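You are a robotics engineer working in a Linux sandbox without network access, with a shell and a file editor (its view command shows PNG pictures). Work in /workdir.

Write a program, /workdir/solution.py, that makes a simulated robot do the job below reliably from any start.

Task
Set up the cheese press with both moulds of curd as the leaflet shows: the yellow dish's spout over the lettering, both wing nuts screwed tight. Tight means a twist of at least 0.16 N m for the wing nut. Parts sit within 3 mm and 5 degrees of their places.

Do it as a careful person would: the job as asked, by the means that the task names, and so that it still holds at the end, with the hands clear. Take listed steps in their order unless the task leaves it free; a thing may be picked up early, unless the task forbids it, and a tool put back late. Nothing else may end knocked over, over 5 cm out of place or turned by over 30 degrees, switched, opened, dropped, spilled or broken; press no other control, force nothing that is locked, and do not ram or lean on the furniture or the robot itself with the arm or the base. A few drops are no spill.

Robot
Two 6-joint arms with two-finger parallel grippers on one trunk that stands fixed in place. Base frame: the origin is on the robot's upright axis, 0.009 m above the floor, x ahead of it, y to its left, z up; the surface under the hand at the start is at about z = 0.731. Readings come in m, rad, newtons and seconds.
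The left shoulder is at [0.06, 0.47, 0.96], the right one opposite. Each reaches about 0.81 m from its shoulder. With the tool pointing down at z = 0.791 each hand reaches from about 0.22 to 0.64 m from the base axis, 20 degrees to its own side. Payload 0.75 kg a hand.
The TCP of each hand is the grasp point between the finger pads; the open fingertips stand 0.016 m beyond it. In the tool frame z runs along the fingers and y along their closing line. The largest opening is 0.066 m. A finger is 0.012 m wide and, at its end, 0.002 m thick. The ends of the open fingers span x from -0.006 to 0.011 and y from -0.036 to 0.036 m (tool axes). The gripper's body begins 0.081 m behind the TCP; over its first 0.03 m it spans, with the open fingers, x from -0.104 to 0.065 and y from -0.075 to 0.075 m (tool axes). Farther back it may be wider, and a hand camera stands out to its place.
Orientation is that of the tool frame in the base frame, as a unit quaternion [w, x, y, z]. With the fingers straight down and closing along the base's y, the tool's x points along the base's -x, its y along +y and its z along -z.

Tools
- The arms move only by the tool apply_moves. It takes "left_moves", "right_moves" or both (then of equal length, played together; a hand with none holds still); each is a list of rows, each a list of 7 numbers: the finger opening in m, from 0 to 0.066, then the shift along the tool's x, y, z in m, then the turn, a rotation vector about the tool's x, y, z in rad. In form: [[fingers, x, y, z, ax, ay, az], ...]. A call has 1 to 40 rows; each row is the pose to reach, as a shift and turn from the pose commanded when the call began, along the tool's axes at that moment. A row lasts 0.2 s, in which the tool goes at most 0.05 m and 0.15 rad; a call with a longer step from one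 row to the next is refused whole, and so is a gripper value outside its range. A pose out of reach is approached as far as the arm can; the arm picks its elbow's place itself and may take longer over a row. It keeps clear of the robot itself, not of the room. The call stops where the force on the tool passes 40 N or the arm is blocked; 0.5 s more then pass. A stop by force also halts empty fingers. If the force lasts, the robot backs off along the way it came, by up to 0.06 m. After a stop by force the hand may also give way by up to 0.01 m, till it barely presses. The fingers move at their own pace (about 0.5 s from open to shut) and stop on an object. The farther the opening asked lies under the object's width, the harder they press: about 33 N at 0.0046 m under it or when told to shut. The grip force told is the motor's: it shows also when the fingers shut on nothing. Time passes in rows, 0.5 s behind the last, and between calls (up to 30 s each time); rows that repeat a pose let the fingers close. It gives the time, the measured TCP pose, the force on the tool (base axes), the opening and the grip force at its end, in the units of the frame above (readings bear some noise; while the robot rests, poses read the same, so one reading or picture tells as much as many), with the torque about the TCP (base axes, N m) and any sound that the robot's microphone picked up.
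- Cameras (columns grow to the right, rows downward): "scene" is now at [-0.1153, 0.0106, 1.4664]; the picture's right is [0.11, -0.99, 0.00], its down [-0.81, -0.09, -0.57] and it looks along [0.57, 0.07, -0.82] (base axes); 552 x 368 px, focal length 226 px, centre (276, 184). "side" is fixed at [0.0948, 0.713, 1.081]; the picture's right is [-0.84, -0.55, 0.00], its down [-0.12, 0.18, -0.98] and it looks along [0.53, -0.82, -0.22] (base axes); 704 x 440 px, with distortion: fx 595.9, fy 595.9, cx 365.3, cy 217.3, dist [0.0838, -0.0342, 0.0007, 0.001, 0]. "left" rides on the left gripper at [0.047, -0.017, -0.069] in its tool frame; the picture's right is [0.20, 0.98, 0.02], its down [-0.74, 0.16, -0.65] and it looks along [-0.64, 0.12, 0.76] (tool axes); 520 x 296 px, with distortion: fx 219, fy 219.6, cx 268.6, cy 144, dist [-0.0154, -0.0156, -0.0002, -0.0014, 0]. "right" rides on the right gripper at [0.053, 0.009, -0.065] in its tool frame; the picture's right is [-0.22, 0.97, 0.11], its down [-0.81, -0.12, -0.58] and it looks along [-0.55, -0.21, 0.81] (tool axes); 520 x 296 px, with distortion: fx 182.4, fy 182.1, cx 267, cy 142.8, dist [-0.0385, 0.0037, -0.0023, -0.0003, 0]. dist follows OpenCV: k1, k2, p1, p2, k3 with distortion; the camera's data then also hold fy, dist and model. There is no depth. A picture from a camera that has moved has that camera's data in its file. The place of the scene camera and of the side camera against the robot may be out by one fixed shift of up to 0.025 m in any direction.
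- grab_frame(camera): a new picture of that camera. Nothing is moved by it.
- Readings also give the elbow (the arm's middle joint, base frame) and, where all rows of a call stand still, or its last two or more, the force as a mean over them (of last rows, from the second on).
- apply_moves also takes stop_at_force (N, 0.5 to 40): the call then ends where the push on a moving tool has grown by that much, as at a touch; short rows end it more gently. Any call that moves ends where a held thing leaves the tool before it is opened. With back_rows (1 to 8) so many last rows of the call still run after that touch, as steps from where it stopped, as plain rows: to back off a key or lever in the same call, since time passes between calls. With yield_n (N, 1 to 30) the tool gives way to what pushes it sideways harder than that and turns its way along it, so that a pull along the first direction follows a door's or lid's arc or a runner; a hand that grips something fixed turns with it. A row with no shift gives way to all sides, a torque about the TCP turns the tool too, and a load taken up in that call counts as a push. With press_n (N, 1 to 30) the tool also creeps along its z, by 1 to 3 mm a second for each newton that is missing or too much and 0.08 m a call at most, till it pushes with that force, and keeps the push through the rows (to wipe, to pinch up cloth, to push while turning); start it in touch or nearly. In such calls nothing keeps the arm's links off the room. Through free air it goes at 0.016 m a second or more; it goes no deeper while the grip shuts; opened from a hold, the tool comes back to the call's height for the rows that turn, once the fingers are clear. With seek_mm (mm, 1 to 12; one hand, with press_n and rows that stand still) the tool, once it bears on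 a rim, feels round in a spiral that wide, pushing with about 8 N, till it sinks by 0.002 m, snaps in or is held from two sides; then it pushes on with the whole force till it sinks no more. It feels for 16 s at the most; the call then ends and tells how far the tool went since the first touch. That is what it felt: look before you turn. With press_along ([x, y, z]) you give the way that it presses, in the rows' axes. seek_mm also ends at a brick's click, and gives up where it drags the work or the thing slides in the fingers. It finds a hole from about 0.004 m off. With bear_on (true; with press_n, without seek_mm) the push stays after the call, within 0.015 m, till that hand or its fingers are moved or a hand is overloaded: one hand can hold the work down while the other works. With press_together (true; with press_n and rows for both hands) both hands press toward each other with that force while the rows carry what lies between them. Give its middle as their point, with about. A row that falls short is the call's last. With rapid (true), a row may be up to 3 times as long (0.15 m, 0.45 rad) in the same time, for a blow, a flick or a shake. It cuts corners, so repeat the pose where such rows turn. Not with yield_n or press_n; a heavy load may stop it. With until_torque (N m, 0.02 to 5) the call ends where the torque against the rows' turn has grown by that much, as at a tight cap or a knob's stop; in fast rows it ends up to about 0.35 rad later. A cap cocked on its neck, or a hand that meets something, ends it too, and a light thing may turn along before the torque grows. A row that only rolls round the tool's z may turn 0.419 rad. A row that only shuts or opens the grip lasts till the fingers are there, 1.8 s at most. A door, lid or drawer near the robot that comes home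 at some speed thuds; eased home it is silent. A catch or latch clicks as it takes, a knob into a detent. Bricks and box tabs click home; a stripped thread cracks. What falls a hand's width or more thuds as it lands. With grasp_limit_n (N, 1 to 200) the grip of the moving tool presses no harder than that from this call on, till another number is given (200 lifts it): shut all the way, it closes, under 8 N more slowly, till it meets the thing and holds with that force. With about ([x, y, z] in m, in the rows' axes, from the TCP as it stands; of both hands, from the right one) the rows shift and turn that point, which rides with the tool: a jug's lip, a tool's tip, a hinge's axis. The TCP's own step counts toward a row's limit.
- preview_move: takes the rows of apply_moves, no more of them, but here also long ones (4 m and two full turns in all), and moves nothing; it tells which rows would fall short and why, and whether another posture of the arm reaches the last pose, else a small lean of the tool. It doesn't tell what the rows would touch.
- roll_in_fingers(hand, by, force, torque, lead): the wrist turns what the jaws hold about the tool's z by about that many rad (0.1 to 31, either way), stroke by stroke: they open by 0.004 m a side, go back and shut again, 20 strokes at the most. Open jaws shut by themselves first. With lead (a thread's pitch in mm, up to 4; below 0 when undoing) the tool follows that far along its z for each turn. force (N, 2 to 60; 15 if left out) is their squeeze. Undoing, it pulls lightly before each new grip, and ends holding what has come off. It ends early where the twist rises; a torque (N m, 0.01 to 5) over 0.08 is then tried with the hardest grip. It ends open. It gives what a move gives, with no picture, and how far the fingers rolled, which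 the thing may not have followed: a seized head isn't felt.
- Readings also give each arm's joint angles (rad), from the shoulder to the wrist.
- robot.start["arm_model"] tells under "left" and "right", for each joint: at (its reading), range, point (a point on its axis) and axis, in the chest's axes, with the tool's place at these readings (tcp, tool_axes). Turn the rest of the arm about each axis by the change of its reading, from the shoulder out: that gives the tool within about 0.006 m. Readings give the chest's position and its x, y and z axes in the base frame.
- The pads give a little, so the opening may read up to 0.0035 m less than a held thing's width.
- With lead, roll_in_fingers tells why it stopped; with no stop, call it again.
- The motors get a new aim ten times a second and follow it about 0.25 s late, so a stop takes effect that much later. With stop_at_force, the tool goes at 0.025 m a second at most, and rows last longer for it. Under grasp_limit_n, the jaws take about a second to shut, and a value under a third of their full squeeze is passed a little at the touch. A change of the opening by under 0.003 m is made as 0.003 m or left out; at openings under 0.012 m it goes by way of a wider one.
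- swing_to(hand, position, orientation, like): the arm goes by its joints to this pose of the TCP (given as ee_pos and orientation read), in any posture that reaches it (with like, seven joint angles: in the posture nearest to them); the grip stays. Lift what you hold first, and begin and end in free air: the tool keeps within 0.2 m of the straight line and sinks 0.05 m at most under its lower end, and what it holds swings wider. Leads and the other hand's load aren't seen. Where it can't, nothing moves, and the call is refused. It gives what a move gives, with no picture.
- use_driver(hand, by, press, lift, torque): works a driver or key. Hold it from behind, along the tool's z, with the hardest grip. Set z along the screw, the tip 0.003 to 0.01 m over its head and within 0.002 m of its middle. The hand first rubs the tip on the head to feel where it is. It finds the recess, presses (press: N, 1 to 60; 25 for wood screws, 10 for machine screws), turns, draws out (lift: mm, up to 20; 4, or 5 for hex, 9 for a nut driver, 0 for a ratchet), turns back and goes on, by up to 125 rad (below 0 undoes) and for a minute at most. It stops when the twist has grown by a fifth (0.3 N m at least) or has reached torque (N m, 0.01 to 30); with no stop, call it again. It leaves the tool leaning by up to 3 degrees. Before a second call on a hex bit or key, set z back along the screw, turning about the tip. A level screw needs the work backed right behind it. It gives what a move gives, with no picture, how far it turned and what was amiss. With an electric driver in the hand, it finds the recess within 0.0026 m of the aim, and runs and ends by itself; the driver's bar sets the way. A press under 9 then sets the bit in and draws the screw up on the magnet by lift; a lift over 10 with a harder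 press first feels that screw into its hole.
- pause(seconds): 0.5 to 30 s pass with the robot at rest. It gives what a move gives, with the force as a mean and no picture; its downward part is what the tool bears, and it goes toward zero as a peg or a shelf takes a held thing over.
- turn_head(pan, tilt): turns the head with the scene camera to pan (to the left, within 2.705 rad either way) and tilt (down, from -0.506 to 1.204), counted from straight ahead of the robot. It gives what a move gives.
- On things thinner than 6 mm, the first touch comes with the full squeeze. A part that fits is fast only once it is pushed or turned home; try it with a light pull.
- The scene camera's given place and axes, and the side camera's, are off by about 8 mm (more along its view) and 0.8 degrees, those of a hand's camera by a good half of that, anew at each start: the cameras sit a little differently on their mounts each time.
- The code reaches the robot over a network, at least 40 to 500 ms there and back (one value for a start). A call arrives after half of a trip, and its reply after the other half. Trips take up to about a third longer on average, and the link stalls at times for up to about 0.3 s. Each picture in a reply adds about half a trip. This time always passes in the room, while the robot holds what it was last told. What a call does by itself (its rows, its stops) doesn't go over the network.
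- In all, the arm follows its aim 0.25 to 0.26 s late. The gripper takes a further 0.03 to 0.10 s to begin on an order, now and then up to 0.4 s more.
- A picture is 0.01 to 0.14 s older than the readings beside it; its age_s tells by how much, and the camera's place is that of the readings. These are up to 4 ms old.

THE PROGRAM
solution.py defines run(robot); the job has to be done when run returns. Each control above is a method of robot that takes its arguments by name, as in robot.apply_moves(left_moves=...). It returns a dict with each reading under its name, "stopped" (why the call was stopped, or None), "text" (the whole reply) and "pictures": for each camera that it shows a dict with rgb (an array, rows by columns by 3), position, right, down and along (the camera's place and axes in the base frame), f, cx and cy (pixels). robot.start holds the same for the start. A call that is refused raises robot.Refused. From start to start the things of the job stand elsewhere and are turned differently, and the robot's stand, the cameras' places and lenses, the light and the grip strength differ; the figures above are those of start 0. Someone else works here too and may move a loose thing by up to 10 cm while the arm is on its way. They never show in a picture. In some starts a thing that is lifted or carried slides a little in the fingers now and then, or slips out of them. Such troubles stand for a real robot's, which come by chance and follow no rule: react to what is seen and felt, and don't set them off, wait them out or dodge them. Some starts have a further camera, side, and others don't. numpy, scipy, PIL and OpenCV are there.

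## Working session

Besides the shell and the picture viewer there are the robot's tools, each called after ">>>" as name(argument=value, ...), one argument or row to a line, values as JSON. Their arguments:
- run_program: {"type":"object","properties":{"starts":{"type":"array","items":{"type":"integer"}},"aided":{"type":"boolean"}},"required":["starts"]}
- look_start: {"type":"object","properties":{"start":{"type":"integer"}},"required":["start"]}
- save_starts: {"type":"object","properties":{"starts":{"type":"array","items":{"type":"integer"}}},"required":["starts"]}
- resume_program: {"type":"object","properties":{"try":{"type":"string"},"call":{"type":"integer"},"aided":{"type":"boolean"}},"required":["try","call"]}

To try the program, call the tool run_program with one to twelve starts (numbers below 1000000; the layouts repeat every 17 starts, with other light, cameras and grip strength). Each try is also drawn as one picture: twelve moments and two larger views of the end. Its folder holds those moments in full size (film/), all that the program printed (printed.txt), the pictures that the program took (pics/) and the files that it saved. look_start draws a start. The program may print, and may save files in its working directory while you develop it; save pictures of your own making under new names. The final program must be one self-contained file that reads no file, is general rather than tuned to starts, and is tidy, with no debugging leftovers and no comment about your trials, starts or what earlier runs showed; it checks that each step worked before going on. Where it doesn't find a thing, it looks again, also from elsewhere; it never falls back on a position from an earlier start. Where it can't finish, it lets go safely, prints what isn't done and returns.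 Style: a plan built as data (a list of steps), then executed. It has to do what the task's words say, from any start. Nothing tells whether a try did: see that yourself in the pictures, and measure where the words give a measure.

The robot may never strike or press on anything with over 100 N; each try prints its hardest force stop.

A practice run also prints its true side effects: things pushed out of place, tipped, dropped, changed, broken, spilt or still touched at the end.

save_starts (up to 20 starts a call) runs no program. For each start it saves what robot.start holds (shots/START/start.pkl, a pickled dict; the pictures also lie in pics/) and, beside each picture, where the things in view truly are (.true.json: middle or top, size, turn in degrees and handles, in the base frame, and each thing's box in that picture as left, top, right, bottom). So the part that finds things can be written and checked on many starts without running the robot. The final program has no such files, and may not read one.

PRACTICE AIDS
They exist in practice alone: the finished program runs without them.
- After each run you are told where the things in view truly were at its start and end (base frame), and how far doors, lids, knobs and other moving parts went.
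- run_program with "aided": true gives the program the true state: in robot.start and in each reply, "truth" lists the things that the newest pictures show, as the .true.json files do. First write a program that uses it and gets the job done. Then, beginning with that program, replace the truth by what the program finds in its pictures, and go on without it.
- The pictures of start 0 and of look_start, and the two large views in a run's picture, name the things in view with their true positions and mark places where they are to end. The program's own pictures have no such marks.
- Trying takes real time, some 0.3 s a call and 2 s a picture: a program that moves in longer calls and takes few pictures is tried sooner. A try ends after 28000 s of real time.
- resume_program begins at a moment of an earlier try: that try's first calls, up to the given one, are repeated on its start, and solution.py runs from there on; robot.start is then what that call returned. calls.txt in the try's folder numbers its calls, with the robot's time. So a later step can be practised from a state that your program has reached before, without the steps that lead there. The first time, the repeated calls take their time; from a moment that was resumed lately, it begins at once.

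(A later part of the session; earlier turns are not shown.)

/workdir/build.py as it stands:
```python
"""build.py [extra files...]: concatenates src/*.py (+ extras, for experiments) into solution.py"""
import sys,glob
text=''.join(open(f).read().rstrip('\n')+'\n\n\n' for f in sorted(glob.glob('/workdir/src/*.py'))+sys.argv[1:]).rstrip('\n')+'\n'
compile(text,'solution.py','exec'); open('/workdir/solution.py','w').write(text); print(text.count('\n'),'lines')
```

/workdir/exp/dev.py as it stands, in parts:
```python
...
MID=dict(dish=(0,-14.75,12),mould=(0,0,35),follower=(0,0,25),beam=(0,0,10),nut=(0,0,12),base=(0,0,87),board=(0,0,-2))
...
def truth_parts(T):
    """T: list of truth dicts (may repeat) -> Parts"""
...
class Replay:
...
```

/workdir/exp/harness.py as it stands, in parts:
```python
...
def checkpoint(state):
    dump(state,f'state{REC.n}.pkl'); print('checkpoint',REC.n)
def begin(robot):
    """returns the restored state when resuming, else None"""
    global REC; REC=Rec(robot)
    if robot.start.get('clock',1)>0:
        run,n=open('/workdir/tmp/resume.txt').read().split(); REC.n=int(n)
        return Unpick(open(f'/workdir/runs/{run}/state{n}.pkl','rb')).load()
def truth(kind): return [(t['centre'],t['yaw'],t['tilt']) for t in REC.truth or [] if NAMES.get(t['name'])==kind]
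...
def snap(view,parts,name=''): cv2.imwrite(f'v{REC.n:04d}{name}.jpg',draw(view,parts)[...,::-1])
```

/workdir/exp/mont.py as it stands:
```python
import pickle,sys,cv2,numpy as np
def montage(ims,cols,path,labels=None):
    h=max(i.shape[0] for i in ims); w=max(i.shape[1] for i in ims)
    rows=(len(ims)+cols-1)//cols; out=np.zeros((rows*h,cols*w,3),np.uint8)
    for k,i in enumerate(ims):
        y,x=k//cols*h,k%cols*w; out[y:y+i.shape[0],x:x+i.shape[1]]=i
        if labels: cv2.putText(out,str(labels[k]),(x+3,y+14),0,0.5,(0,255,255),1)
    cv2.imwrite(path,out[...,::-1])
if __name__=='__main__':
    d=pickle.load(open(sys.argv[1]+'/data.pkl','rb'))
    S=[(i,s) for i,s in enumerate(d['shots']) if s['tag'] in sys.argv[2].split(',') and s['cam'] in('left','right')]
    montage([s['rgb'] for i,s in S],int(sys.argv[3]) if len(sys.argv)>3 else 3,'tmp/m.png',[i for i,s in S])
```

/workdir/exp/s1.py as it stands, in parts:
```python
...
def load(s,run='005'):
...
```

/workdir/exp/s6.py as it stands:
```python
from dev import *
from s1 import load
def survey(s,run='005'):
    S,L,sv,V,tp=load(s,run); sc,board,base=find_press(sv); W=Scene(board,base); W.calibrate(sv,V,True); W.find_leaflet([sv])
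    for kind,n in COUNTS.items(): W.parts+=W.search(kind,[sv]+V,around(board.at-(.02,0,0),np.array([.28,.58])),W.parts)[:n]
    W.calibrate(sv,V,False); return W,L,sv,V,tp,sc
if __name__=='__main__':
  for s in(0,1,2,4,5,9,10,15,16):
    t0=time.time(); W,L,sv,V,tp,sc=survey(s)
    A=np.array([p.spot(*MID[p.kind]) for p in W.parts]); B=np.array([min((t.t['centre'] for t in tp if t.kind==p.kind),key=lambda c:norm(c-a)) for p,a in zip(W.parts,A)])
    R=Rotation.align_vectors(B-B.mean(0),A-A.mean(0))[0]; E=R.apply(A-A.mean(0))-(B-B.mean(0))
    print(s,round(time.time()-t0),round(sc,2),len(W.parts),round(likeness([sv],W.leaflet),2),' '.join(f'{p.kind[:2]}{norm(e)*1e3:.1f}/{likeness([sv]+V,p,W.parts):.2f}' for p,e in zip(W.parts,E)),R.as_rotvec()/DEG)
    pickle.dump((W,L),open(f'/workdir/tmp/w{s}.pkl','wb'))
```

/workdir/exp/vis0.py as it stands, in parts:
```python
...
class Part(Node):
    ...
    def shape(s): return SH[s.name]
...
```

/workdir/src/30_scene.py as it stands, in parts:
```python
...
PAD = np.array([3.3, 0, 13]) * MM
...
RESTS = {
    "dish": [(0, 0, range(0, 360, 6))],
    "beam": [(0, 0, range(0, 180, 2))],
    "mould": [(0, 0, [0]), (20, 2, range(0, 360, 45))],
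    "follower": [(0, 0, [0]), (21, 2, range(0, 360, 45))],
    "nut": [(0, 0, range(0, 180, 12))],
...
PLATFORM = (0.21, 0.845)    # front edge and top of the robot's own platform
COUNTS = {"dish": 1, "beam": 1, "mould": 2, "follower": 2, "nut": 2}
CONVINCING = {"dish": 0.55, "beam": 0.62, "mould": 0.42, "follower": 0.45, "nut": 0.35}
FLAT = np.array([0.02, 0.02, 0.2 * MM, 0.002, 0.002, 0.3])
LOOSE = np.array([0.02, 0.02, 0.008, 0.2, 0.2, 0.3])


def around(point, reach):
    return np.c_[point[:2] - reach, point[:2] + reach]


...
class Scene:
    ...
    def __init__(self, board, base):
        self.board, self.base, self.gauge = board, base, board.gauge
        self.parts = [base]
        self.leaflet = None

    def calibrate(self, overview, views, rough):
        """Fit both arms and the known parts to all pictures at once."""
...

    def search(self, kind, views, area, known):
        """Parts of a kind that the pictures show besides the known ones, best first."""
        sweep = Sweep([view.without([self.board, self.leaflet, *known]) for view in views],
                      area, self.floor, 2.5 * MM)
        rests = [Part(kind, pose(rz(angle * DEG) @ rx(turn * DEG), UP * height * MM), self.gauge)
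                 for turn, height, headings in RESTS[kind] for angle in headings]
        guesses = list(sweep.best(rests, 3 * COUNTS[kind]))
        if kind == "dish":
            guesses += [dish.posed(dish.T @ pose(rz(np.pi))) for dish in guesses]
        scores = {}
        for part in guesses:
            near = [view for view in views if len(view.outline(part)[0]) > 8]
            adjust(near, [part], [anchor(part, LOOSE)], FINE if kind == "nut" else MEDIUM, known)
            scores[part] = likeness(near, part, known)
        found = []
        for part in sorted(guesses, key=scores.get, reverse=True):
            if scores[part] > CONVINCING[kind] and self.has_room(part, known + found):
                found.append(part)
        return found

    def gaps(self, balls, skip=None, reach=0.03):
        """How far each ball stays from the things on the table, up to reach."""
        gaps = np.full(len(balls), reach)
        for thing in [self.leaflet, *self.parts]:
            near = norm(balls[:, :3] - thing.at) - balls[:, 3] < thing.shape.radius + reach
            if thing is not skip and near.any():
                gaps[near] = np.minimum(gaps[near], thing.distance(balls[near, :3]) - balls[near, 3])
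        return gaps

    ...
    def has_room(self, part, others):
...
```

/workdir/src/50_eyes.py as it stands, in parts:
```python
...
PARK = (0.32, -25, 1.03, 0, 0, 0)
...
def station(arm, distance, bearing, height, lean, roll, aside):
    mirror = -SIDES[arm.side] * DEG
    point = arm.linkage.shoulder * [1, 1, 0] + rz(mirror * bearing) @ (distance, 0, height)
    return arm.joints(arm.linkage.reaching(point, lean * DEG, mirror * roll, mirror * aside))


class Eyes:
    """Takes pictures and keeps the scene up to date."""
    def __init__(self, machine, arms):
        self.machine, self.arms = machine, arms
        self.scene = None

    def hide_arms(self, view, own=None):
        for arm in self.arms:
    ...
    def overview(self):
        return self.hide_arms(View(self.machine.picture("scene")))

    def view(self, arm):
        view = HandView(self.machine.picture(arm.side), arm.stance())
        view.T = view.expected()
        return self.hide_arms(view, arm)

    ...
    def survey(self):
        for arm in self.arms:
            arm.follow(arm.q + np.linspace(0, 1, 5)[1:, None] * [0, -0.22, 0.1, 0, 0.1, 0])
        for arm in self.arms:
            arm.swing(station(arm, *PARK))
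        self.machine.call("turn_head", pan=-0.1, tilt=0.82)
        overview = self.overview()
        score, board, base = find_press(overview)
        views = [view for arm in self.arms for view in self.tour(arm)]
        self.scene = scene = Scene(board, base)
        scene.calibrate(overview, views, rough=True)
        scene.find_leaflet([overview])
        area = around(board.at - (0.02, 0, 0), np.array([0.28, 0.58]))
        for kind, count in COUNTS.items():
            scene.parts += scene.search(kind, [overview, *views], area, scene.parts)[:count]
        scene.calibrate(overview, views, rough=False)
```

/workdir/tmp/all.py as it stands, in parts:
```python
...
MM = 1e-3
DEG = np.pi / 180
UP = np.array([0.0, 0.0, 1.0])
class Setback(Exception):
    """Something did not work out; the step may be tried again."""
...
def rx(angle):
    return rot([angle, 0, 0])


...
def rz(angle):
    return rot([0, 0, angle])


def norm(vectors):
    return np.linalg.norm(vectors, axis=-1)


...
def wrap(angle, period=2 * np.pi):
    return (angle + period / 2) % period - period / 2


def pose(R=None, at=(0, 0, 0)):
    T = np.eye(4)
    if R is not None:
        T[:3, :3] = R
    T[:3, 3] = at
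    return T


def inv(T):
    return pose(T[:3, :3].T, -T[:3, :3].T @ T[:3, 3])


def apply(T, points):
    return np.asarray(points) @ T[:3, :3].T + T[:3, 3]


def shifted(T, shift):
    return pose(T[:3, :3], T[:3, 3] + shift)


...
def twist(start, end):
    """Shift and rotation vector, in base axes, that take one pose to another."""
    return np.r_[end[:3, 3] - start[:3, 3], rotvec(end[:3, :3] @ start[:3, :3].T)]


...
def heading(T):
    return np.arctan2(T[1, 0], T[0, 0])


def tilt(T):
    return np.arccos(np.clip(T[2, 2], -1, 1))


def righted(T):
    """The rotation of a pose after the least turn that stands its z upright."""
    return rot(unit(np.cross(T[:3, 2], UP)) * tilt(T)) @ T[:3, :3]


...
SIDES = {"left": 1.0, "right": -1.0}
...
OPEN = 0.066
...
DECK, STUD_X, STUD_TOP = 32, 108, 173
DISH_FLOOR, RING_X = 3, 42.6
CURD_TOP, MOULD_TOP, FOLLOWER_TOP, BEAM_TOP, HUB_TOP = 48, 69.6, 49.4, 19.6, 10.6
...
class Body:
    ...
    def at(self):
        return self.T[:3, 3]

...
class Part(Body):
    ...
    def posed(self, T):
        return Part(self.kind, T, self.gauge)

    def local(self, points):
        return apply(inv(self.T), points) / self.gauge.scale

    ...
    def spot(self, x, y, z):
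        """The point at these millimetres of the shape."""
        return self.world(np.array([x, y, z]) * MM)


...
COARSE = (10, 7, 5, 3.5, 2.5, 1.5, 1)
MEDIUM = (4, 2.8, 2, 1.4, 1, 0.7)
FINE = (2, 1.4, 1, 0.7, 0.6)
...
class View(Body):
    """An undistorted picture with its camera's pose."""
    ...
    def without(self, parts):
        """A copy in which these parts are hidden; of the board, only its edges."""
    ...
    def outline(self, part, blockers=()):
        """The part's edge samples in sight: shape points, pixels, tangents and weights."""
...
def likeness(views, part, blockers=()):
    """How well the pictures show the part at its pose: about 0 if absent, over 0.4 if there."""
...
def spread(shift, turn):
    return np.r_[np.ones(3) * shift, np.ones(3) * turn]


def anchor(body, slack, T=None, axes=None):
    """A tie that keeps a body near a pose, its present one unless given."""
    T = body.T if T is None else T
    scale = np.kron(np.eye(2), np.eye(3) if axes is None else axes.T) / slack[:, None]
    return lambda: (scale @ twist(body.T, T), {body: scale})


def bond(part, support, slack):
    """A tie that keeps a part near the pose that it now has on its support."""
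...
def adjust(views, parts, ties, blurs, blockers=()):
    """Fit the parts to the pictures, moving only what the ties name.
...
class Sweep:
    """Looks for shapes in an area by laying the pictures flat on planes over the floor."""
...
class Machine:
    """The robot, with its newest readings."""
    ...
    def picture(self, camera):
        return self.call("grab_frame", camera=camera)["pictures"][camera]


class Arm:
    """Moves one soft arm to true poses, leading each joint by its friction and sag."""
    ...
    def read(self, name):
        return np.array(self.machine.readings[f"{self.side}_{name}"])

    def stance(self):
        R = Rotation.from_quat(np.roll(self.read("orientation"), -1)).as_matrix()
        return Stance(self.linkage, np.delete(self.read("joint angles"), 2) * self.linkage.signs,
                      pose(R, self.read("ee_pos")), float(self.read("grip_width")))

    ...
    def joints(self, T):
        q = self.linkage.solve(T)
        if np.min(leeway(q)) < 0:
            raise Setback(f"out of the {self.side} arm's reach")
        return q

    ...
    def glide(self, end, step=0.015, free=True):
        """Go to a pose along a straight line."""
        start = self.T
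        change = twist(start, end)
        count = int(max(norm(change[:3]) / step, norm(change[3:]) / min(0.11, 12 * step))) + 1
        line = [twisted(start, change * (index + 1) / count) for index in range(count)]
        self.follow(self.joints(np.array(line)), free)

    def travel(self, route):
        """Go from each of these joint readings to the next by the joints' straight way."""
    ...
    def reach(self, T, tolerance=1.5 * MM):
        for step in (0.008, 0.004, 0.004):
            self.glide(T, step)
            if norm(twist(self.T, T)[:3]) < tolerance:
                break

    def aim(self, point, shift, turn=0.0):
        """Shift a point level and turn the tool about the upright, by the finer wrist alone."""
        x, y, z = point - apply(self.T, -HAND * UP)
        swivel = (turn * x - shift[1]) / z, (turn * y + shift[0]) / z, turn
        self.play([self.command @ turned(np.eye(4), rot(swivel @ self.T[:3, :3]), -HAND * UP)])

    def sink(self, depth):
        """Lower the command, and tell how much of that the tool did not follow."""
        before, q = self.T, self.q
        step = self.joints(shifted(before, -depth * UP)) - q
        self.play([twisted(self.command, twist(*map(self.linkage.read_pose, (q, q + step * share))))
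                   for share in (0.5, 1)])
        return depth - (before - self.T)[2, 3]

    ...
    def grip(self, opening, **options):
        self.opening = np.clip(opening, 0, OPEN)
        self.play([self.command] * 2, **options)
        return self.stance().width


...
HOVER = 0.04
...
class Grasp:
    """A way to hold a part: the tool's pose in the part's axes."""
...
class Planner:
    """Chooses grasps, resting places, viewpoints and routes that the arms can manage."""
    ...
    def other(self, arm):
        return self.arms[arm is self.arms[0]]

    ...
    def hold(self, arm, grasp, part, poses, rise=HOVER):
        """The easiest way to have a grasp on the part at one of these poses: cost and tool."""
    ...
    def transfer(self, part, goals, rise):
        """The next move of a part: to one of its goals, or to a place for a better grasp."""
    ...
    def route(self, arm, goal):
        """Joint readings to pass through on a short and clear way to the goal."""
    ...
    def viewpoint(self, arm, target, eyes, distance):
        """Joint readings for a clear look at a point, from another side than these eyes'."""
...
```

```bash
cd /workdir && python - <<'E'
p='/workdir/src/30_scene.py'; s=open(p).read()
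a=s.index("    def search(self"); b=s.index("    def gaps(self")
s=s[:a]+'''    def search(self, kind, views, area, known):
        """The likeliest part of a kind that the pictures show besides the known ones, if any."""
        sweep = Sweep([view.without([self.board, self.leaflet, *known]) for view in views],
                      area, self.floor, 2.5 * MM)
        rests = [Part(kind, pose(rz(angle * DEG) @ rx(turn * DEG), UP * height * MM), self.gauge)
                 for turn, height, headings in RESTS[kind] for angle in headings]

        def fitted(part):
            near = [view for view in views if len(view.outline(part)[0]) > 8]
            adjust(near, [part], [anchor(part, LOOSE)], FINE if kind == "nut" else MEDIUM, known)
            return likeness(near, part, known) * self.has_room(part, known), part

        def best(parts):
            return max(map(fitted, parts), key=lambda entry: entry[0])

        guesses = list(sweep.best(rests, 5))
        if kind == "dish":
            guesses += [dish.posed(dish.T @ pose(rz(np.pi))) for dish in guesses[:2]]
        _, part = best(guesses)
        jolts = np.r_[np.zeros((1, 3)), np.eye(3), -np.eye(3)] * 0.1 * min(part.shape.radius, 0.07)
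        score, part = best(part.posed(shifted(part.T, jolt)) for jolt in jolts)
        return part if score > CONVINCING[kind] else None

'''+s[b:]; open(p,'w').write(s)
p='/workdir/src/50_eyes.py'; s=open(p).read()
s=s.replace('''        for kind, count in COUNTS.items():
            scene.parts += scene.search(kind, [overview, *views], area, scene.parts)[:count]
''','''        for kind in KINDS:
            scene.parts += filter(None, [scene.search(kind, [overview, *views], area, scene.parts)])
''')
open(p,'w').write(s)
p='/workdir/src/30_scene.py'; s=open(p).read()
s=s.replace('''COUNTS = {"dish": 1, "beam": 1, "mould": 2, "follower": 2, "nut": 2}''','''KINDS = ["dish", "beam", "mould", "mould", "follower", "follower", "nut", "nut"]''')
open(p,'w').write(s)
E
cat > exp/s8.py <<'E'
from dev import *
for s in sys.argv[1:]:
    t0=time.time(); R=Replay(s); m=Machine(R); e=Eyes(m,[Arm(m,h) for h in SIDES]); e.survey(); W=e.scene
    tp=truth_parts([t for n in sorted(R.tape)[:R.n] for t in R.tape[n].get('truth',[])])
    A=np.array([p.spot(*MID[p.kind]) for p in W.parts]); B=np.array([min((t.t['centre'] for t in tp if t.kind==p.kind),key=lambda c:norm(c-a)) for p,a in zip(W.parts,A)])
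    Q=Rotation.align_vectors(B-B.mean(0),A-A.mean(0))[0]; E=Q.apply(A-A.mean(0))-(B-B.mean(0))
    print(s,round(time.time()-t0),len(W.parts),' '.join(f'{p.kind[:2]}{norm(e)*1e3:.1f}/{tilt(p.T)/DEG:.0f}' for p,e in zip(W.parts,E)),flush=True)
E
sed -i 's/    for kind,n in COUNTS.items(): W.parts+=W.search(kind,\[sv\]+V,\(.*\),W.parts)\[:n\]/    for kind in KINDS: W.parts+=filter(None,[W.search(kind,[sv]+V,\1,W.parts)])/; s/for s in(0,1,2,4,5,9,10,15,16):/for s in map(int,sys.argv[1:]):/' exp/s6.py
cd exp && export OMP_NUM_THREADS=1 && (python s8.py 014_start{3,6,7,8,11,12,13,14} > ../tmp/a.txt 2>&1 & python s6.py 0 1 2 4 5 9 10 15 16 > ../tmp/b.txt 2>&1; wait; cat ../tmp/a.txt ../tmp/b.txt)
```

```text
014_start3 39 9 ba0.9/0 di0.8/0 be0.2/0 mo0.4/0 mo0.5/0 fo0.4/0 fo0.5/0 nu0.2/0 nu0.7/0
014_start6 39 9 ba0.2/0 di0.5/0 be0.6/0 mo0.7/0 mo0.5/0 fo0.8/0 fo0.7/0 nu0.6/0 nu0.5/0
014_start7 36 9 ba0.6/0 di1.0/0 be0.4/0 mo0.4/0 mo0.6/0 fo0.8/0 fo0.6/0 nu0.5/0 nu0.5/0
014_start8 38 9 ba0.9/0 di0.7/0 be0.7/0 mo0.1/0 mo0.5/0 fo0.6/0 fo0.2/0 nu0.6/0 nu1.1/2
014_start11 38 9 ba0.9/0 di0.8/0 be1.0/0 mo1.0/0 mo1.3/0 fo0.3/0 fo0.5/0 nu0.3/0 nu1.7/0
014_start12 40 9 ba0.3/0 di1.1/0 be0.4/0 mo0.5/0 mo0.7/0 fo0.8/0 fo0.5/0 nu0.6/0 nu0.7/0
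014_start13 40 9 ba1.0/0 di0.6/6 be0.5/0 mo0.5/0 mo0.5/0 fo0.4/0 fo0.2/0 nu0.3/0 nu0.6/0
014_start14 39 9 ba0.6/0 di0.7/0 be0.7/0 mo0.8/0 mo1.4/0 fo0.5/0 fo0.4/0 nu1.0/0 nu0.5/5
0 37 0.49 9 0.93 ba0.8/0.78 di1.0/0.77 be0.5/0.85 mo0.4/0.67 mo1.0/0.67 fo0.3/0.78 fo0.3/0.65 nu0.6/0.63 nu0.3/0.54 [0.03 0.11 0.69]
1 39 0.49 9 0.94 ba0.8/0.74 di1.0/0.75 be0.7/0.88 mo0.6/0.71 mo0.9/0.70 fo0.9/0.70 fo0.3/0.61 nu0.1/0.63 nu0.4/0.52 [-0.05 -0.05 -0.39]
2 37 0.49 9 0.92 ba0.9/0.72 di0.8/0.74 be1.3/0.78 mo0.5/0.65 mo1.6/0.65 fo0.6/0.81 fo0.8/0.70 nu1.0/0.55 nu1.6/0.37 [-0.   -0.11 -0.13]
4 37 0.46 9 0.92 ba0.6/0.75 di1.2/0.76 be0.4/0.84 mo1.1/0.68 mo0.5/0.65 fo0.4/0.73 fo0.9/0.71 nu0.5/0.59 nu0.5/0.54 [-0.01 -0.18 -0.54]
5 40 0.45 9 0.92 ba1.1/0.73 di0.6/0.74 be0.7/0.87 mo0.6/0.67 mo0.8/0.63 fo0.4/0.75 fo0.4/0.67 nu0.3/0.57 nu0.8/0.54 [0.01 0.01 0.36]
9 40 0.47 9 0.94 ba1.0/0.74 di0.7/0.76 be0.3/0.78 mo0.3/0.65 mo0.3/0.69 fo0.4/0.80 fo0.7/0.79 nu0.4/0.50 nu0.4/0.50 [0.06 0.01 0.13]
10 38 0.42 9 0.93 ba1.0/0.73 di0.6/0.77 be0.9/0.85 mo1.0/0.68 mo0.5/0.66 fo0.5/0.75 fo0.4/0.67 nu0.5/0.62 nu0.8/0.52 [ 0.02 -0.04  0.01]
15 41 0.54 9 0.94 ba1.4/0.73 di0.9/0.75 be0.2/0.81 mo0.4/0.69 mo1.6/0.65 fo0.2/0.82 fo1.2/0.61 nu0.8/0.60 nu0.9/0.52 [-0.01 -0.03 -0.05]
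16 40 0.52 9 0.91 ba0.4/0.72 di0.6/0.77 be0.2/0.83 mo0.7/0.67 mo0.2/0.64 fo0.6/0.73 fo0.7/0.74 nu0.6/0.58 nu0.2/0.48 [ 0.04 -0.17  0.34]
```

```bash
cd /workdir && python - <<'E'
p='/workdir/src/30_scene.py'; s=open(p).read()
s=s.replace('''        self.parts = [base]
        self.leaflet = None
''','''        self.parts = [base]
        self.seated = {("base", 0): base}
        self.leaflet = None
''')
s=s.replace('''LOOSE = np.array([0.02, 0.02, 0.008, 0.2, 0.2, 0.3])
''','''LOOSE = np.array([0.02, 0.02, 0.008, 0.2, 0.2, 0.3])
RESTING = np.array([0.008, 0.008, MM, 0.005, 0.005, 0.1])
SNUG = np.array([0.5 * MM, 0.5 * MM, 0.2 * MM, 0.002, 0.002, 0.006])
GRIPPED = spread(2.5 * MM, 0.08)
''')
open(p,'w').write(s)
p='/workdir/src/50_eyes.py'; s=open(p).read()
s=s.replace('''        self.scene = None

''','''        self.scene = self.head = None

''',1)
s=s.replace('''        return self.hide_arms(View(self.machine.picture("scene")))
''','''        view = View(self.machine.picture("scene"))
        if self.head is not None:
            view.T = self.head
        return self.hide_arms(view)
''')
s=s.rstrip('\n')+'''
        self.head = overview.T

    def locate(self, arm, part, slack, guesses=(), blurs=COARSE):
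        """Fit one part to a hand's picture, also from other guessed poses; tell the likeness."""
        view, others = self.view(arm), [other for other in self.scene.parts if other is not part]
        best = -1
        for T in [part.T, *guesses]:
            guess = part.posed(T)
            adjust([view], [guess], [anchor(guess, slack)], blurs, others)
            score = likeness([view], guess, others)
            if score > best + 0.02:
                best, part.T = score, guess.T
        return best

    def inspect(self, arms, part, blurs=MEDIUM):
        """Fit a part and the press to the hands' pictures, as the first hand places them."""
        scene, base = self.scene, self.scene.base
        views = [self.view(arm) for arm in arms]
        stack = [other for other in scene.seated.values() if other not in (base, part)]
        ties = [anchor(base, RESTING, pose(righted(base.T), [*base.at[:2], scene.board.at[2]])),
                anchor(part, GRIPPED), *(bond(other, base, SNUG) for other in stack),
                *(anchor(view, spread(1.5 * MM, 0.3 * DEG)) for view in views[1:])]
        adjust(views, [base, part, *stack], ties, blurs, scene.parts)
        if arms[0].load is part:
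            arms[0].hold = inv(arms[0].T) @ part.T
        return likeness(views, part, scene.parts)
'''
open(p,'w').write(s)
E
cat > src/60_handling.py <<'E'
# ------------------------------------------------------------------- handling

# Where each kind belongs, in millimetres of the kind that guides it:
# distance from the middle, height at rest, and height at which the guide begins.
SEATS = {
    "dish": ("base", 0, DECK, DECK + 3),
    "mould": ("dish", RING_X, DISH_FLOOR, DISH_FLOOR + 3),
    "follower": ("mould", 0, CURD_TOP, MOULD_TOP),
    "beam": ("base", 0, DECK + DISH_FLOOR + CURD_TOP + FOLLOWER_TOP, STUD_TOP),
    "nut": ("base", STUD_X, STUD_TOP - 5, STUD_TOP),
}


class Seat:
    """One place on the press; side is -1 on the left, 1 on the right and 0 in the middle."""

    def __init__(self, scene, kind, side):
        guide, x, self.rest, self.entry = SEATS[kind]
        self.guide = scene.seated.get((guide, side)) or scene.seated[guide, 0]
        self.kind, self.x = kind, side * x
        self.rise = max(HOVER, (self.entry - self.rest + 20) * MM)

    def point(self, height):
        return self.guide.spot(self.x, 0, height)

    def goals(self):
        turns = np.arange(0, 180, 15) * DEG if self.kind == "nut" else [0]
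        return [pose(righted(self.guide.T) @ rz(turn), self.point(self.rest)) for turn in turns]

    def turn(self, part):
        """How far the part has yet to turn about the upright."""
        period = {"dish": 2 * np.pi, "beam": np.pi}.get(self.kind)
        return wrap(heading(self.guide.T) - heading(part.T), period) if period else 0.0

    def pose(self, part, height):
        return pose(rz(self.turn(part)) @ righted(part.T), self.point(height))

    def offset(self, part):
        return part.at - self.point(self.rest)

    def holds(self, part):
        offset = self.offset(part)
        return (norm(offset[:2]) < 2.5 * MM and offset[2] < 1.6 * MM
                and tilt(part.T) < (15 if self.kind == "nut" else 3) * DEG)


class Hands:
    """Takes parts up and puts them in their seats."""

    def __init__(self, eyes):
        self.eyes, self.scene, self.arms = eyes, eyes.scene, eyes.arms
        self.planner = Planner(self.scene, self.arms)

    def go(self, arm, q):
        if np.abs(arm.q - q).max() > 0.03:
            arm.travel(self.planner.route(arm, q))

    def park(self, arm):
        self.go(arm, station(arm, *PARK))

    def observe(self, arm, target):
        """Bring the other hand's camera to a point that this one works at; give both arms."""
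        helper = self.planner.other(arm)
        helper.opening = OPEN
        eye = (arm.T @ arm.linkage.mount)[:3, 3]
        self.go(helper, self.planner.viewpoint(helper, target, [eye], 0.16))
        return arm, helper

    def pick(self, part, move):
        arm, relative = move.arm, inv(part.T) @ move.tool
        self.park(self.planner.other(arm))
        arm.opening = move.grasp.opening
        self.go(arm, arm.joints(shifted(move.tool, HOVER * UP)))
        for height in (0.55 * HOVER, 0):
            before = part.T
            seen = self.eyes.locate(arm, part, RESTING)
            if seen < 0.3 or norm(twist(before, part.T)[:3]) > 0.01:
                raise Setback(f"the {part.kind} is no longer where it was")
            arm.reach(shifted(part.T @ relative, height * UP))
        width = arm.grip(0)
        arm.load, arm.hold = part, inv(arm.T) @ part.T
        arm.glide(shifted(arm.T, HOVER * UP), 0.006)
        self.check_hold(arm)

    def check_hold(self, arm):
        part = arm.load
        if self.eyes.locate(arm, part, GRIPPED) < 0.25:
            raise Setback(f"the {part.kind} is not in the fingers")
        arm.hold = inv(arm.T) @ part.T

    def carry(self, arm, goals, rise):
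        """Bring the load over the easiest of these poses; give the tool's pose down there."""
        grasp = Grasp(inv(arm.hold), arm.stance().width)
        _, tool = self.planner.hold(arm, grasp, arm.load, goals, rise)
        if tool is None:
            raise Setback(f"the {arm.load.kind} sits too awkwardly in the fingers")
        self.go(arm, arm.joints(shifted(tool, rise * UP)))
        self.check_hold(arm)
        return tool

    def release(self, arm, rise):
        arm.load = None
        arm.grip(arm.stance().width + 0.014)
        arm.glide(shifted(arm.T, rise * UP), 0.008)

    def set_down(self, arm, spot):
        self.carry(arm, [spot], HOVER)
        arm.reach(pose(righted(arm.load.T), spot[:3, 3] + 3 * MM * UP) @ inv(arm.hold))
        arm.sink(arm.load.at[2] - spot[2, 3] + MM)
        self.release(arm, HOVER)

    def lower(self, watchers, seat):
        """Ease the load into its seat, lining it up before each step; tell whether it went in."""
        arm, part = watchers[0], watchers[0].load
        depth, lag = (seat.entry - seat.rest) * MM * self.scene.gauge.scale, 0
        for _ in range(16):
            self.eyes.inspect(watchers, part)
            height = seat.offset(part)[2]
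            if height < 0.8 * MM or lag > 7 * MM:
                break
            for _ in range(6):
                miss, turn = -seat.offset(part)[:2], seat.turn(part)
                if norm(miss) + 0.07 * abs(turn) < (0.5 if height > depth - 3 * MM else 1.2) * MM:
                    break
                arm.aim(part.at, miss, turn)
            step = 3 * MM if height > depth - 4 * MM else 8 * MM
            lag = max(0, lag + arm.sink(min(step, height + MM)))
        return seat.offset(part)[2] < max(1.5 * MM, depth / 2)

    def insert(self, arm, seat):
        part = arm.load
        self.carry(arm, seat.goals(), seat.rise)
        target = seat.point(seat.entry + 8)
        if part.kind == "beam":
            target = max((seat.guide.spot(x, 0, seat.entry) for x in (-STUD_X, STUD_X)),
                         key=lambda stud: stud @ arm.T[:3, 0])
        watchers = self.observe(arm, target)
        for _ in range(3):
            for gap in (10, 3.5):
                self.eyes.inspect(watchers, part)
                arm.reach(seat.pose(part, seat.entry + gap) @ inv(arm.hold))
            if self.lower(watchers, seat):
                break
        else:
            raise Setback(f"the {part.kind} does not go in")
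        self.release(arm, seat.rise)
        part.T = seat.pose(part, seat.rest)
        if self.eyes.inspect(watchers, part) < 0.3 or not seat.holds(part):
            raise Setback(f"the {part.kind} does not sit right")

    def fit(self, kind, side):
        """Move a loose part of this kind to its seat, by way of a resting place if need be."""
        scene, seat = self.scene, Seat(self.scene, kind, side)
        part = max((part for part in scene.parts
                    if part.kind == kind and part not in scene.seated.values()),
                   key=lambda part: side * scene.base.local(part.at)[0])
        for _ in range(4):
            move = self.planner.transfer(part, seat.goals(), seat.rise)
            self.pick(part, move)
            if move.stopover is None:
                self.insert(move.arm, seat)
                scene.seated[kind, side] = part
                return
            self.set_down(move.arm, move.stopover)
        raise Setback(f"found no good grasp on the {kind}")

    def find_again(self, part):
        """Search for a part around its last known place, then farther afield."""
        scene, views = self.scene, []
        known = [other for other in scene.parts if other is not part]
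        target = np.r_[part.at[:2], scene.board.at[2]]
        for arm in self.arms:
            self.park(arm)
        overview = self.eyes.overview()
        arm = self.arms[int(target[1] < 0)]
        arm.opening = OPEN
        for _ in range(3):
            self.go(arm, self.planner.viewpoint(arm, target, [view.at for view in views], 0.28))
            views.append(self.eyes.view(arm))
        found = scene.search(part.kind, [overview, *views], around(target, 0.16), known)
        if found is None:
            raise Setback(f"cannot find the {part.kind}")
        part.T = found.T
E
cat >> exp/harness.py <<'E'
def trace():
    """print and snap what the eyes fit"""
    LAST=[]; old_view=Eyes.view
    def view(s,arm): v=old_view(s,arm); LAST.append(v); return v
    Eyes.view=view
    def tr(p):
        t=truth(p.kind); c=p.spot(*MID[p.kind])
        if not t: return 'no truth'
        t=min(t,key=lambda t:norm(t[0]-c)); b=truth('base'); o=f'err {(c-t[0])*1e3} tilt {tilt(p.T)/DEG:.1f}/{t[2]}'
        return o
    def wrapf(cls,name,after):
        old=getattr(cls,name)
        def f(s,*a,**k):
            r=old(s,*a,**k); after(s,r,*a,**k); return r
        setattr(cls,name,f)
    def loc(s,r,arm,part,*a,**k):
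        print(REC.n,'locate',part.kind,round(r,2),tr(part),'w %.1f'%(arm.stance().width*1e3),('pad',part.local(apply(arm.T,PAD))*1e3) if arm.load else '',flush=True); snap(LAST[-1],[part]); LAST.clear()
    def ins(s,r,arms,part,*a,**k):
        b=s.scene.base; print(REC.n,'inspect',part.kind,round(r,2),b.local(part.at)*1e3,'%.1f'%(wrap(heading(part.T)-heading(b.T),np.pi)/DEG),tr(part),'| base',tr(b).split(' tilt')[0],flush=True)
        for i,v in enumerate(LAST[-len(arms):]): snap(v,list({part,*s.scene.seated.values()}),'ab'[i])
        LAST.clear()
    wrapf(Eyes,'locate',loc); wrapf(Eyes,'inspect',ins)
    wrapf(Planner,'transfer',lambda s,t,part,*a:print(REC.n,'== transfer',part.kind,t.arm.side,'pad',apply(t.grasp.T,PAD)*1e3,'lean %.0f cant %.0f cost %.1f'%(180-tilt(t.tool)/DEG,np.arcsin(t.tool[2,1])/DEG,t.cost),'' if t.stopover is None else t.stopover[:3,3]*1e3,flush=True))
E
cat > exp/e7.py <<'E'
PLAN=[('dish',0),('mould',-1),('mould',1),('follower',-1),('follower',1),('beam',0),('nut',-1),('nut',1)]
def run(robot):
    H=begin(robot); trace()
    if H is None:
        m=Machine(REC); H=Eyes(m,[Arm(m,h) for h in SIDES]); H.survey(); H=Hands(H); checkpoint(H)
    for kind,side in PLAN:
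        if (kind,side) in H.scene.seated: continue
        for k in range(2):
            try: H.fit(kind,side); break
            except Setback as e:
                print(REC.n,'SETBACK',e)
                if 'no longer' not in str(e): return
                H.find_again(min((p for p in H.scene.parts if p.kind==kind and p not in H.scene.seated.values()),key=lambda p:min(norm(a.T[:3,3]-p.at) for a in H.arms)))
        else: return
        checkpoint(H)
E
python build.py exp/harness.py exp/e7.py
```

```text
1697 lines
```

>>> run_program(
  starts=[0,9,10,13],
  aided=true,
)

```text
start 0: the program ran to its end; ended at 129 s after 72 calls; force stops 0; side effects: press tray is still touched; picture: runs/015_start0/film.png
truly, at the start (base frame, m): whey dish middle [0.437, 0.109, 0.752], turned -144.0 degrees; filled curd mould middle [0.558, -0.497, 0.776], turned -4.0 degrees; wooden follower middle [0.721, 0.275, 0.767], turned 86.0 degrees; filled curd mould middle [0.621, 0.184, 0.776], turned 15.0 degrees; wooden follower middle [0.47, -0.366, 0.767], turned -145.0 degrees; press beam middle [0.696, -0.257, 0.752], turned 104.0 degrees; wing nut middle [0.58, -0.372, 0.754], turned 117.0 degrees; wing nut middle [0.632, -0.436, 0.754], turned -148.0 degrees; cheese press base middle [0.559, -0.155, 0.827], turned -90.0 degrees; press parts board middle [0.598, -0.156, 0.741], turned -90.0 degrees
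truly, at the end (base frame, m): whey dish middle [0.585, -0.129, 1.039], turned -6.0 degrees; filled curd mould middle [0.558, -0.497, 0.776], turned -4.0 degrees; wooden follower middle [0.721, 0.275, 0.767], turned 86.0 degrees; filled curd mould middle [0.621, 0.184, 0.776], turned 15.0 degrees; wooden follower middle [0.47, -0.366, 0.767], turned -145.0 degrees; press beam middle [0.696, -0.257, 0.752], turned 104.0 degrees; wing nut middle [0.58, -0.372, 0.754], turned 117.0 degrees; wing nut middle [0.632, -0.436, 0.754], turned -148.0 degrees; cheese press base middle [0.559, -0.155, 0.827], turned -90.0 degrees; press parts board middle [0.598, -0.156, 0.741], turned -90.0 degrees; leaflet middle [0.87, -0.21, 0.864], turned -88.0 degrees
checkpoint 56
56 == transfer dish right pad [ 0.  39.5 10.6] lean 28 cant 4 cost 6.9 
60 locate dish 0.84 err [-4.5 -5.   1.6] tilt 6.7/7 w 15.7 
64 locate dish 0.8 err [-4.3 -5.1  2.1] tilt 6.9/7 w 15.7 
70 locate dish 0.75 err [-4.6 -4.7  1.7] tilt 6.8/6 w 3.2 ('pad', array([-0.5, 40.9, 10.3]))
72 SETBACK apply_moves was refused: row 17 steps farther than a row can; nothing moved

start 9: the program ran to its end; ended at 179 s after 165 calls; force stops 0; side effects: press tray is still touched; picture: runs/015_start9/film.png
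truly, at the start (base frame, m): whey dish middle [0.345, 0.186, 0.753], turned -127.0 degrees; filled curd mould middle [0.516, 0.172, 0.779], turned 75.0 degrees; wooden follower middle [0.416, -0.23, 0.769], turned 20.0 degrees; filled curd mould middle [0.651, 0.194, 0.779], turned 6.0 degrees; wooden follower middle [0.501, -0.429, 0.769], turned -30.0 degrees; press beam middle [0.66, -0.064, 0.754], turned 96.0 degrees; wing nut middle [0.639, -0.267, 0.756], turned -67.0 degrees; wing nut middle [0.629, -0.463, 0.756], turned 153.0 degrees; cheese press base middle [0.497, -0.062, 0.829], turned -86.0 degrees; press parts board middle [0.536, -0.059, 0.743], turned -86.0 degrees; oak tile frame middle [0.355, -0.072, 0.651], turned -86.0 degrees; tile parts board middle [0.392, -0.07, 0.641], turned -86.0 degrees
truly, at the end (base frame, m): whey dish middle [0.482, -0.061, 0.794], turned -85.0 degrees; filled curd mould middle [0.516, 0.172, 0.779], turned 75.0 degrees; wooden follower middle [0.416, -0.231, 0.769], turned 20.0 degrees; filled curd mould middle [0.651, 0.194, 0.779], turned 6.0 degrees; wooden follower middle [0.501, -0.429, 0.769], turned -30.0 degrees; press beam middle [0.66, -0.064, 0.754], turned 96.0 degrees; wing nut middle [0.64, -0.267, 0.756], turned -67.0 degrees; wing nut middle [0.629, -0.463, 0.756], turned 153.0 degrees; cheese press base middle [0.497, -0.061, 0.829], turned -86.0 degrees; press parts board middle [0.536, -0.059, 0.743], turned -86.0 degrees; leaflet middle [0.814, -0.061, 0.866], turned -86.0 degrees
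checkpoint 56
56 == transfer dish left pad [ 29.2 -39.8  10.7] lean 33 cant 5 cost 7.7 
59 locate dish 0.86 err [-0.2 -1.1  1. ] tilt 6.8/7 w 16.3 
61 locate dish 0.8 err [-0.2 -0.6  1.2] tilt 6.7/7 w 16.3 
65 locate dish 0.75 err [-0.6 -0.5  1. ] tilt 4.9/5 w 3.4 ('pad', array([ 31.1, -40.5,  10.7]))
67 locate dish 0.71 err [ 0.9 -0.2  1.4] tilt 0.5/1 w 3.4 ('pad', array([ 32. , -41.4,  10.1]))
70 inspect dish 0.72 [ 3.4 -0.6 75. ] -0.2 err [ 0.3 -0.1  2.3] tilt 0.5/1 | base err [-0.1  1.2  1.2]
73 inspect dish 0.73 [ 1.1 -2.2 44.6] 0.8 err [-0.5  0.7  3.9] tilt 1.8/1 | base err [-0.5  3.   2. ]
77 inspect dish 0.76 [ 0.4  0.4 40.1] 0.2 err [-0.3 -1.1  1.5] tilt 3.0/4 | base err [0.1 0.7 1.1]
84 inspect dish 0.77 [ 0.4  0.5 39.8] -0.7 err [-0.2 -1.9  1.3] tilt 2.7/3 | base err [-0.   0.6  1.1]
92 inspect dish 0.76 [ 0.   0.1 39.1] -0.2 err [ 0.6 -2.2  0.7] tilt 2.2/3 | base err [0.1 0.2 1. ]
95 inspect dish 0.76 [ 0.1  0.1 39.1] -0.2 err [ 0.7 -2.3  0.7] tilt 2.3/3 | base err [0.1 0.1 1. ]
97 inspect dish 0.76 [ 0.   0.1 39. ] -0.2 err [ 0.7 -2.2  0.7] tilt 2.2/3 | base err [0.1 0.2 1.1]
102 inspect dish 0.77 [-0.9  0.6 44.6] 0.1 err [ 0.3 -1.8  0.5] tilt 0.6/1 | base err [ 0.1 -0.5  1.1]
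105 inspect dish 0.75 [ 1.8  0.9 38.2] -0.1 err [ 0.5 -2.7  1.1] tilt 1.5/2 | base err [ 0.  -0.1  1.1]
114 inspect dish 0.73 [ 0.9 -0.7 36.4] -0.3 err [-0.2 -1.2  1.2] tilt 0.6/1 | base err [-0.3  0.6  0.9]
123 inspect dish 0.73 [ 0.8 -0.7 36.5] -0.3 err [-0.1 -1.4  1.5] tilt 1.2/2 | base err [-0.   0.3  1.2]
132 inspect dish 0.72 [ 1.2 -0.7 37.3] -0.1 err [-0.2 -1.3  0.9] tilt 2.1/3 | base err [-0.1  0.8  1.1]
134 inspect dish 0.72 [ 1.2 -0.7 37.3] -0.1 err [-0.2 -1.3  0.9] tilt 2.1/3 | base err [-0.   0.7  1.1]
139 inspect dish 0.74 [-1.8 -0.5 42.7] 0.9 err [-0.7  1.3  3. ] tilt 1.6/1 | base err [-1.2  2.6  1. ]
144 inspect dish 0.76 [ 0.4  0.4 39.2] 0.1 err [ 0.2 -1.4  1.1] tilt 2.4/3 | base err [-0.6  0.3  1.3]
152 inspect dish 0.75 [-0.6  0.2 38.6] 0.1 err [ 0.1 -1.6  0.9] tilt 2.0/3 | base err [-0.5 -0.   1.6]
161 inspect dish 0.76 [-0.3  0.5 38.8] -0.0 err [ 0.5 -2.4  0.2] tilt 1.8/2 | base err [-0.5 -0.5  0.7]
165 inspect dish 0.77 [ 0.2  0.6 38.5] 0.0 err [ 0.5 -1.9  0.2] tilt 1.6/2 | base err [-0.7 -0.5  0.9]
165 SETBACK the dish does not go in

start 10: the program ran to its end; ended at 204 s after 184 calls; force stops 0; side effects: press base is still touched; press tray is still touched; picture: runs/015_start10/film.png
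truly, at the start (base frame, m): whey dish middle [0.367, 0.296, 0.764], turned 174.0 degrees; filled curd mould middle [0.419, -0.165, 0.787], turned -148.0 degrees; wooden follower middle [0.596, 0.297, 0.777], turned -22.0 degrees; filled curd mould middle [0.4, -0.318, 0.783], turned 5.0 degrees; wooden follower middle [0.605, 0.425, 0.777], turned -121.0 degrees; press beam middle [0.608, 0.055, 0.763], turned 113.0 degrees; wing nut middle [0.637, -0.128, 0.764], turned -27.0 degrees; wing nut middle [0.583, -0.352, 0.764], turned -126.0 degrees; cheese press base middle [0.484, 0.029, 0.837], turned -83.0 degrees; press parts board middle [0.523, 0.033, 0.751], turned -83.0 degrees
truly, at the end (base frame, m): whey dish middle [0.471, 0.026, 0.799], turned -83.0 degrees; filled curd mould middle [0.419, -0.165, 0.787], turned -148.0 degrees; wooden follower middle [0.597, 0.297, 0.777], turned -22.0 degrees; filled curd mould middle [0.4, -0.318, 0.783], turned 5.0 degrees; wooden follower middle [0.606, 0.425, 0.777], turned -121.0 degrees; press beam middle [0.608, 0.055, 0.763], turned 113.0 degrees; wing nut middle [0.637, -0.128, 0.764], turned -27.0 degrees; wing nut middle [0.584, -0.353, 0.764], turned -126.0 degrees; cheese press base middle [0.484, 0.029, 0.837], turned -83.0 degrees; press parts board middle [0.523, 0.033, 0.751], turned -83.0 degrees; leaflet middle [0.791, 0.029, 0.874], turned -83.0 degrees
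checkpoint 56
56 == transfer dish left pad [ 0.  39.7 10.6] lean 22 cant -0 cost 4.2 
59 locate dish 0.84 err [2.4 3.2 0.8] tilt 0.1/0 w 15.8 
63 locate dish 0.81 err [2.8 3.6 0.6] tilt 0.4/0 w 15.8 
69 locate dish 0.8 err [2.7 2.4 0.7] tilt 1.5/0 w 3.2 ('pad', array([ 0.6, 40.9,  9.1]))
71 locate dish 0.78 err [2.6 3.1 1.1] tilt 0.4/1 w 3.2 ('pad', array([ 0.6, 41. ,  9.6]))
74 inspect dish 0.79 [ 0.5 -0.1 71.5] -0.2 err [2.6 3.1 1. ] tilt 1.0/1 | base err [2.4 2.3 1.2]
77 inspect dish 0.78 [-0.8 -1.  44.4] -0.3 err [2.7 2.5 0.8] tilt 0.3/1 | base err [2.7 2.3 1.5]
82 inspect dish 0.77 [ 0.1  1.1 39.6] 0.1 err [3.  2.7 0.5] tilt 0.3/0 | base err [2.8 2.3 1.7]
91 inspect dish 0.77 [-0.7 -5.2 37.4] 0.6 err [2.2 2.5 0.6] tilt 2.6/4 | base err [2.7 2.  1.4]
100 inspect dish 0.75 [ 0.3 -1.  36.9] -0.7 err [3.  2.8 0.4] tilt 3.2/3 | base err [3.2 2.5 1.6]
109 inspect dish 0.75 [ 0.3 -1.1 37.3] -1.0 err [3.1 2.4 0.2] tilt 3.2/3 | base err [3.4 1.9 0.9]
111 inspect dish 0.75 [ 0.3 -1.3 37.3] -0.9 err [3.  2.5 0.2] tilt 3.2/3 | base err [3.4 2.  0.8]
116 inspect dish 0.75 [ 1.   4.7 43.3] 1.5 err [2.7 2.4 2.8] tilt 4.2/4 | base err [2.9 1.9 3.5]
121 inspect dish 0.77 [ 2.1 -0.7 38.5] -0.5 err [2.5 2.6 0.4] tilt 0.9/1 | base err [2.9 2.  1.8]
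130 inspect dish 0.77 [ 0.4 -0.  36.6] 0.1 err [3.  2.7 0.4] tilt 1.7/1 | base err [2.9 2.3 1.7]
135 inspect dish 0.75 [ 0.2  0.6 35. ] 0.2 err [3.5 2.4 0.6] tilt 1.1/0 | base err [3.  1.9 1.6]
144 inspect dish 0.74 [-0.5 -0.4 35. ] 0.4 err [ 2.7  3.  -0. ] tilt 0.8/0 | base err [3.2 2.  0.8]
150 inspect dish 0.75 [ 0.4  0.9 34.8] 0.0 err [2.9 2.6 1.4] tilt 1.1/0 | base err [3.1 2.3 1.5]
152 inspect dish 0.75 [ 0.4  1.  34.8] -0.0 err [3.  2.5 1.4] tilt 1.0/0 | base err [3.  2.2 1.5]
157 inspect dish 0.78 [-1.2  0.3 43.4] -0.3 err [2.  2.8 1.1] tilt 0.2/1 | base err [2.8 2.1 1.6]
160 inspect dish 0.78 [-1.  -0.9 38. ] -0.0 err [3.3 2.1 1.8] tilt 0.7/1 | base err [3.  2.  2.4]
167 inspect dish 0.74 [ 0.7  0.8 35.2] -0.1 err [2.8 3.1 1. ] tilt 0.5/1 | base err [3.  2.1 1.7]
176 inspect dish 0.75 [ 0.6  0.7 35.1] 0.0 err [3.  2.9 0.7] tilt 0.7/0 | base err [3.3 1.9 1.4]
184 inspect dish 0.75 [ 0.6  0.8 35.1] -0.0 err [3.1 3.1 1.2] tilt 0.5/1 | base err [3.2 2.1 1.8]
184 SETBACK the dish does not go in

start 13: the program ran to its end; ended at 223 s after 177 calls; force stops 0; side effects: press tray is still touched; picture: runs/015_start13/film.png
truly, at the start (base frame, m): whey dish middle [0.388, 0.114, 0.764], turned -149.0 degrees; filled curd mould middle [0.441, -0.329, 0.789], turned -147.0 degrees; wooden follower middle [0.651, 0.1, 0.779], turned -21.0 degrees; filled curd mould middle [0.5, -0.495, 0.789], turned 154.0 degrees; wooden follower middle [0.555, 0.127, 0.779], turned 46.0 degrees; press beam middle [0.619, -0.122, 0.764], turned 90.0 degrees; wing nut middle [0.533, -0.321, 0.766], turned 23.0 degrees; wing nut middle [0.597, -0.509, 0.766], turned -63.0 degrees; cheese press base middle [0.507, -0.134, 0.841], turned -92.0 degrees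; press parts board middle [0.547, -0.136, 0.752], turned -92.0 degrees; oak tile frame middle [0.362, -0.128, 0.661], turned -92.0 degrees; tile parts board middle [0.402, -0.129, 0.651], turned -92.0 degrees
truly, at the end (base frame, m): whey dish middle [0.494, -0.136, 0.803], turned -93.0 degrees; filled curd mould middle [0.441, -0.328, 0.789], turned -147.0 degrees; wooden follower middle [0.651, 0.1, 0.779], turned -21.0 degrees; filled curd mould middle [0.5, -0.494, 0.789], turned 154.0 degrees; wooden follower middle [0.555, 0.127, 0.779], turned 46.0 degrees; press beam middle [0.619, -0.122, 0.764], turned 90.0 degrees; wing nut middle [0.533, -0.321, 0.766], turned 23.0 degrees; wing nut middle [0.598, -0.509, 0.766], turned -63.0 degrees; cheese press base middle [0.508, -0.133, 0.841], turned -93.0 degrees; press parts board middle [0.547, -0.135, 0.752], turned -92.0 degrees; leaflet middle [0.811, -0.137, 0.875], turned -92.0 degrees
checkpoint 56
56 == transfer dish right pad [ 0.  40.6 10.9] lean 28 cant -3 cost 3.7 
59 locate dish 0.82 err [-1.1  3.2  0.6] tilt 6.5/7 w 16.3 
62 locate dish 0.75 err [-2.5  2.2  1. ] tilt 6.5/7 w 16.3 
67 locate dish 0.73 err [-2.8  2.5  1.2] tilt 6.4/6 w 3.3 ('pad', array([ 0.5, 40.7, 10.1]))
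69 locate dish 0.72 err [-1.2  5.8  1.7] tilt 2.3/1 w 3.3 ('pad', array([ 2.5, 40.5,  7.8]))
72 inspect dish 0.73 [ 6.   0.2 73.1] 0.3 err [-1.4  6.   1. ] tilt 0.7/1 | base err [-1.7  7.5  1. ]
77 inspect dish 0.74 [-6.  -1.3 47.5] 0.1 err [-1.7  5.3  1.4] tilt 1.0/1 | base err [-0.9  3.1 -0.2]
81 inspect dish 0.73 [-1.2 -1.3 39.7] -0.2 err [-0.9  5.6  0.5] tilt 1.4/2 | base err [-0.2  2.7 -0.8]
90 inspect dish 0.74 [-0.5 -0.1 39.1] 0.4 err [-0.7  6.6  0.6] tilt 1.2/2 | base err [-0.1  3.5 -0.8]
99 inspect dish 0.74 [ 3.4  0.8 36.8] 0.4 err [-0.8  6.7 -0. ] tilt 1.4/2 | base err [-1.1  7.8  0.7]
108 inspect dish 0.73 [ 8.   1.5 35.9] 0.5 err [-1.   5.7 -0.6] tilt 3.7/3 | base err [-2.6 11.5  2.2]
110 inspect dish 0.73 [ 8.   1.6 35.6] 0.5 err [-1.1  5.7 -0.7] tilt 3.8/3 | base err [-2.8 11.5  2.4]
115 inspect dish 0.72 [-4.1 -0.9 42.9] -1.0 err [-1.3  5.7  0.4] tilt 1.4/1 | base err [-1.9  6.1  0.6]
119 inspect dish 0.72 [ 1.3  0.4 38. ] 0.1 err [-0.6  5.1  0.3] tilt 1.1/1 | base err [-1.7  6.3  0.7]
128 inspect dish 0.72 [ 0.8  0.2 35.2] 0.1 err [-0.9  4.9  0.7] tilt 1.1/1 | base err [-1.8  6.5  0.8]
136 inspect dish 0.72 [-0.4  0.1 35.5] 0.1 err [-1.7  5.   0.2] tilt 1.0/1 | base err [-1.4  6.3  0.1]
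145 inspect dish 0.73 [-0.2 -0.4 35.3] 0.0 err [-0.9  5.6 -0.3] tilt 1.4/1 | base err [-1.3  6.1 -0.3]
147 inspect dish 0.72 [-0.2 -0.4 35.4] 0.0 err [-0.8  5.7 -0.2] tilt 1.3/1 | base err [-1.2  6.2 -0.3]
152 inspect dish 0.72 [-5.2  2.9 47.9] -0.5 err [-1.6  5.5  0.3] tilt 0.4/1 | base err [-1.   3.1 -0.7]
157 inspect dish 0.72 [ 0.5 -0.6 40. ] -0.2 err [-1.2  5.7  0.9] tilt 0.1/0 | base err [-0.9  2.9 -0.4]
166 inspect dish 0.72 [-0.6 -0.1 39.6] 0.1 err [-1.4  5.8  0.2] tilt 0.5/1 | base err [-0.7  3.  -0.8]
174 inspect dish 0.72 [-0.1  0.  37.6] 0.2 err [-1.3  5.5  0.3] tilt 1.5/2 | base err [-0.6  2.8 -0.7]
177 inspect dish 0.71 [-0.2 -0.2 37.6] 0.0 err [-1.3  5.5  0.2] tilt 1.8/2 | base err [-0.5  1.7 -0.9]
177 SETBACK the dish does not go in
```

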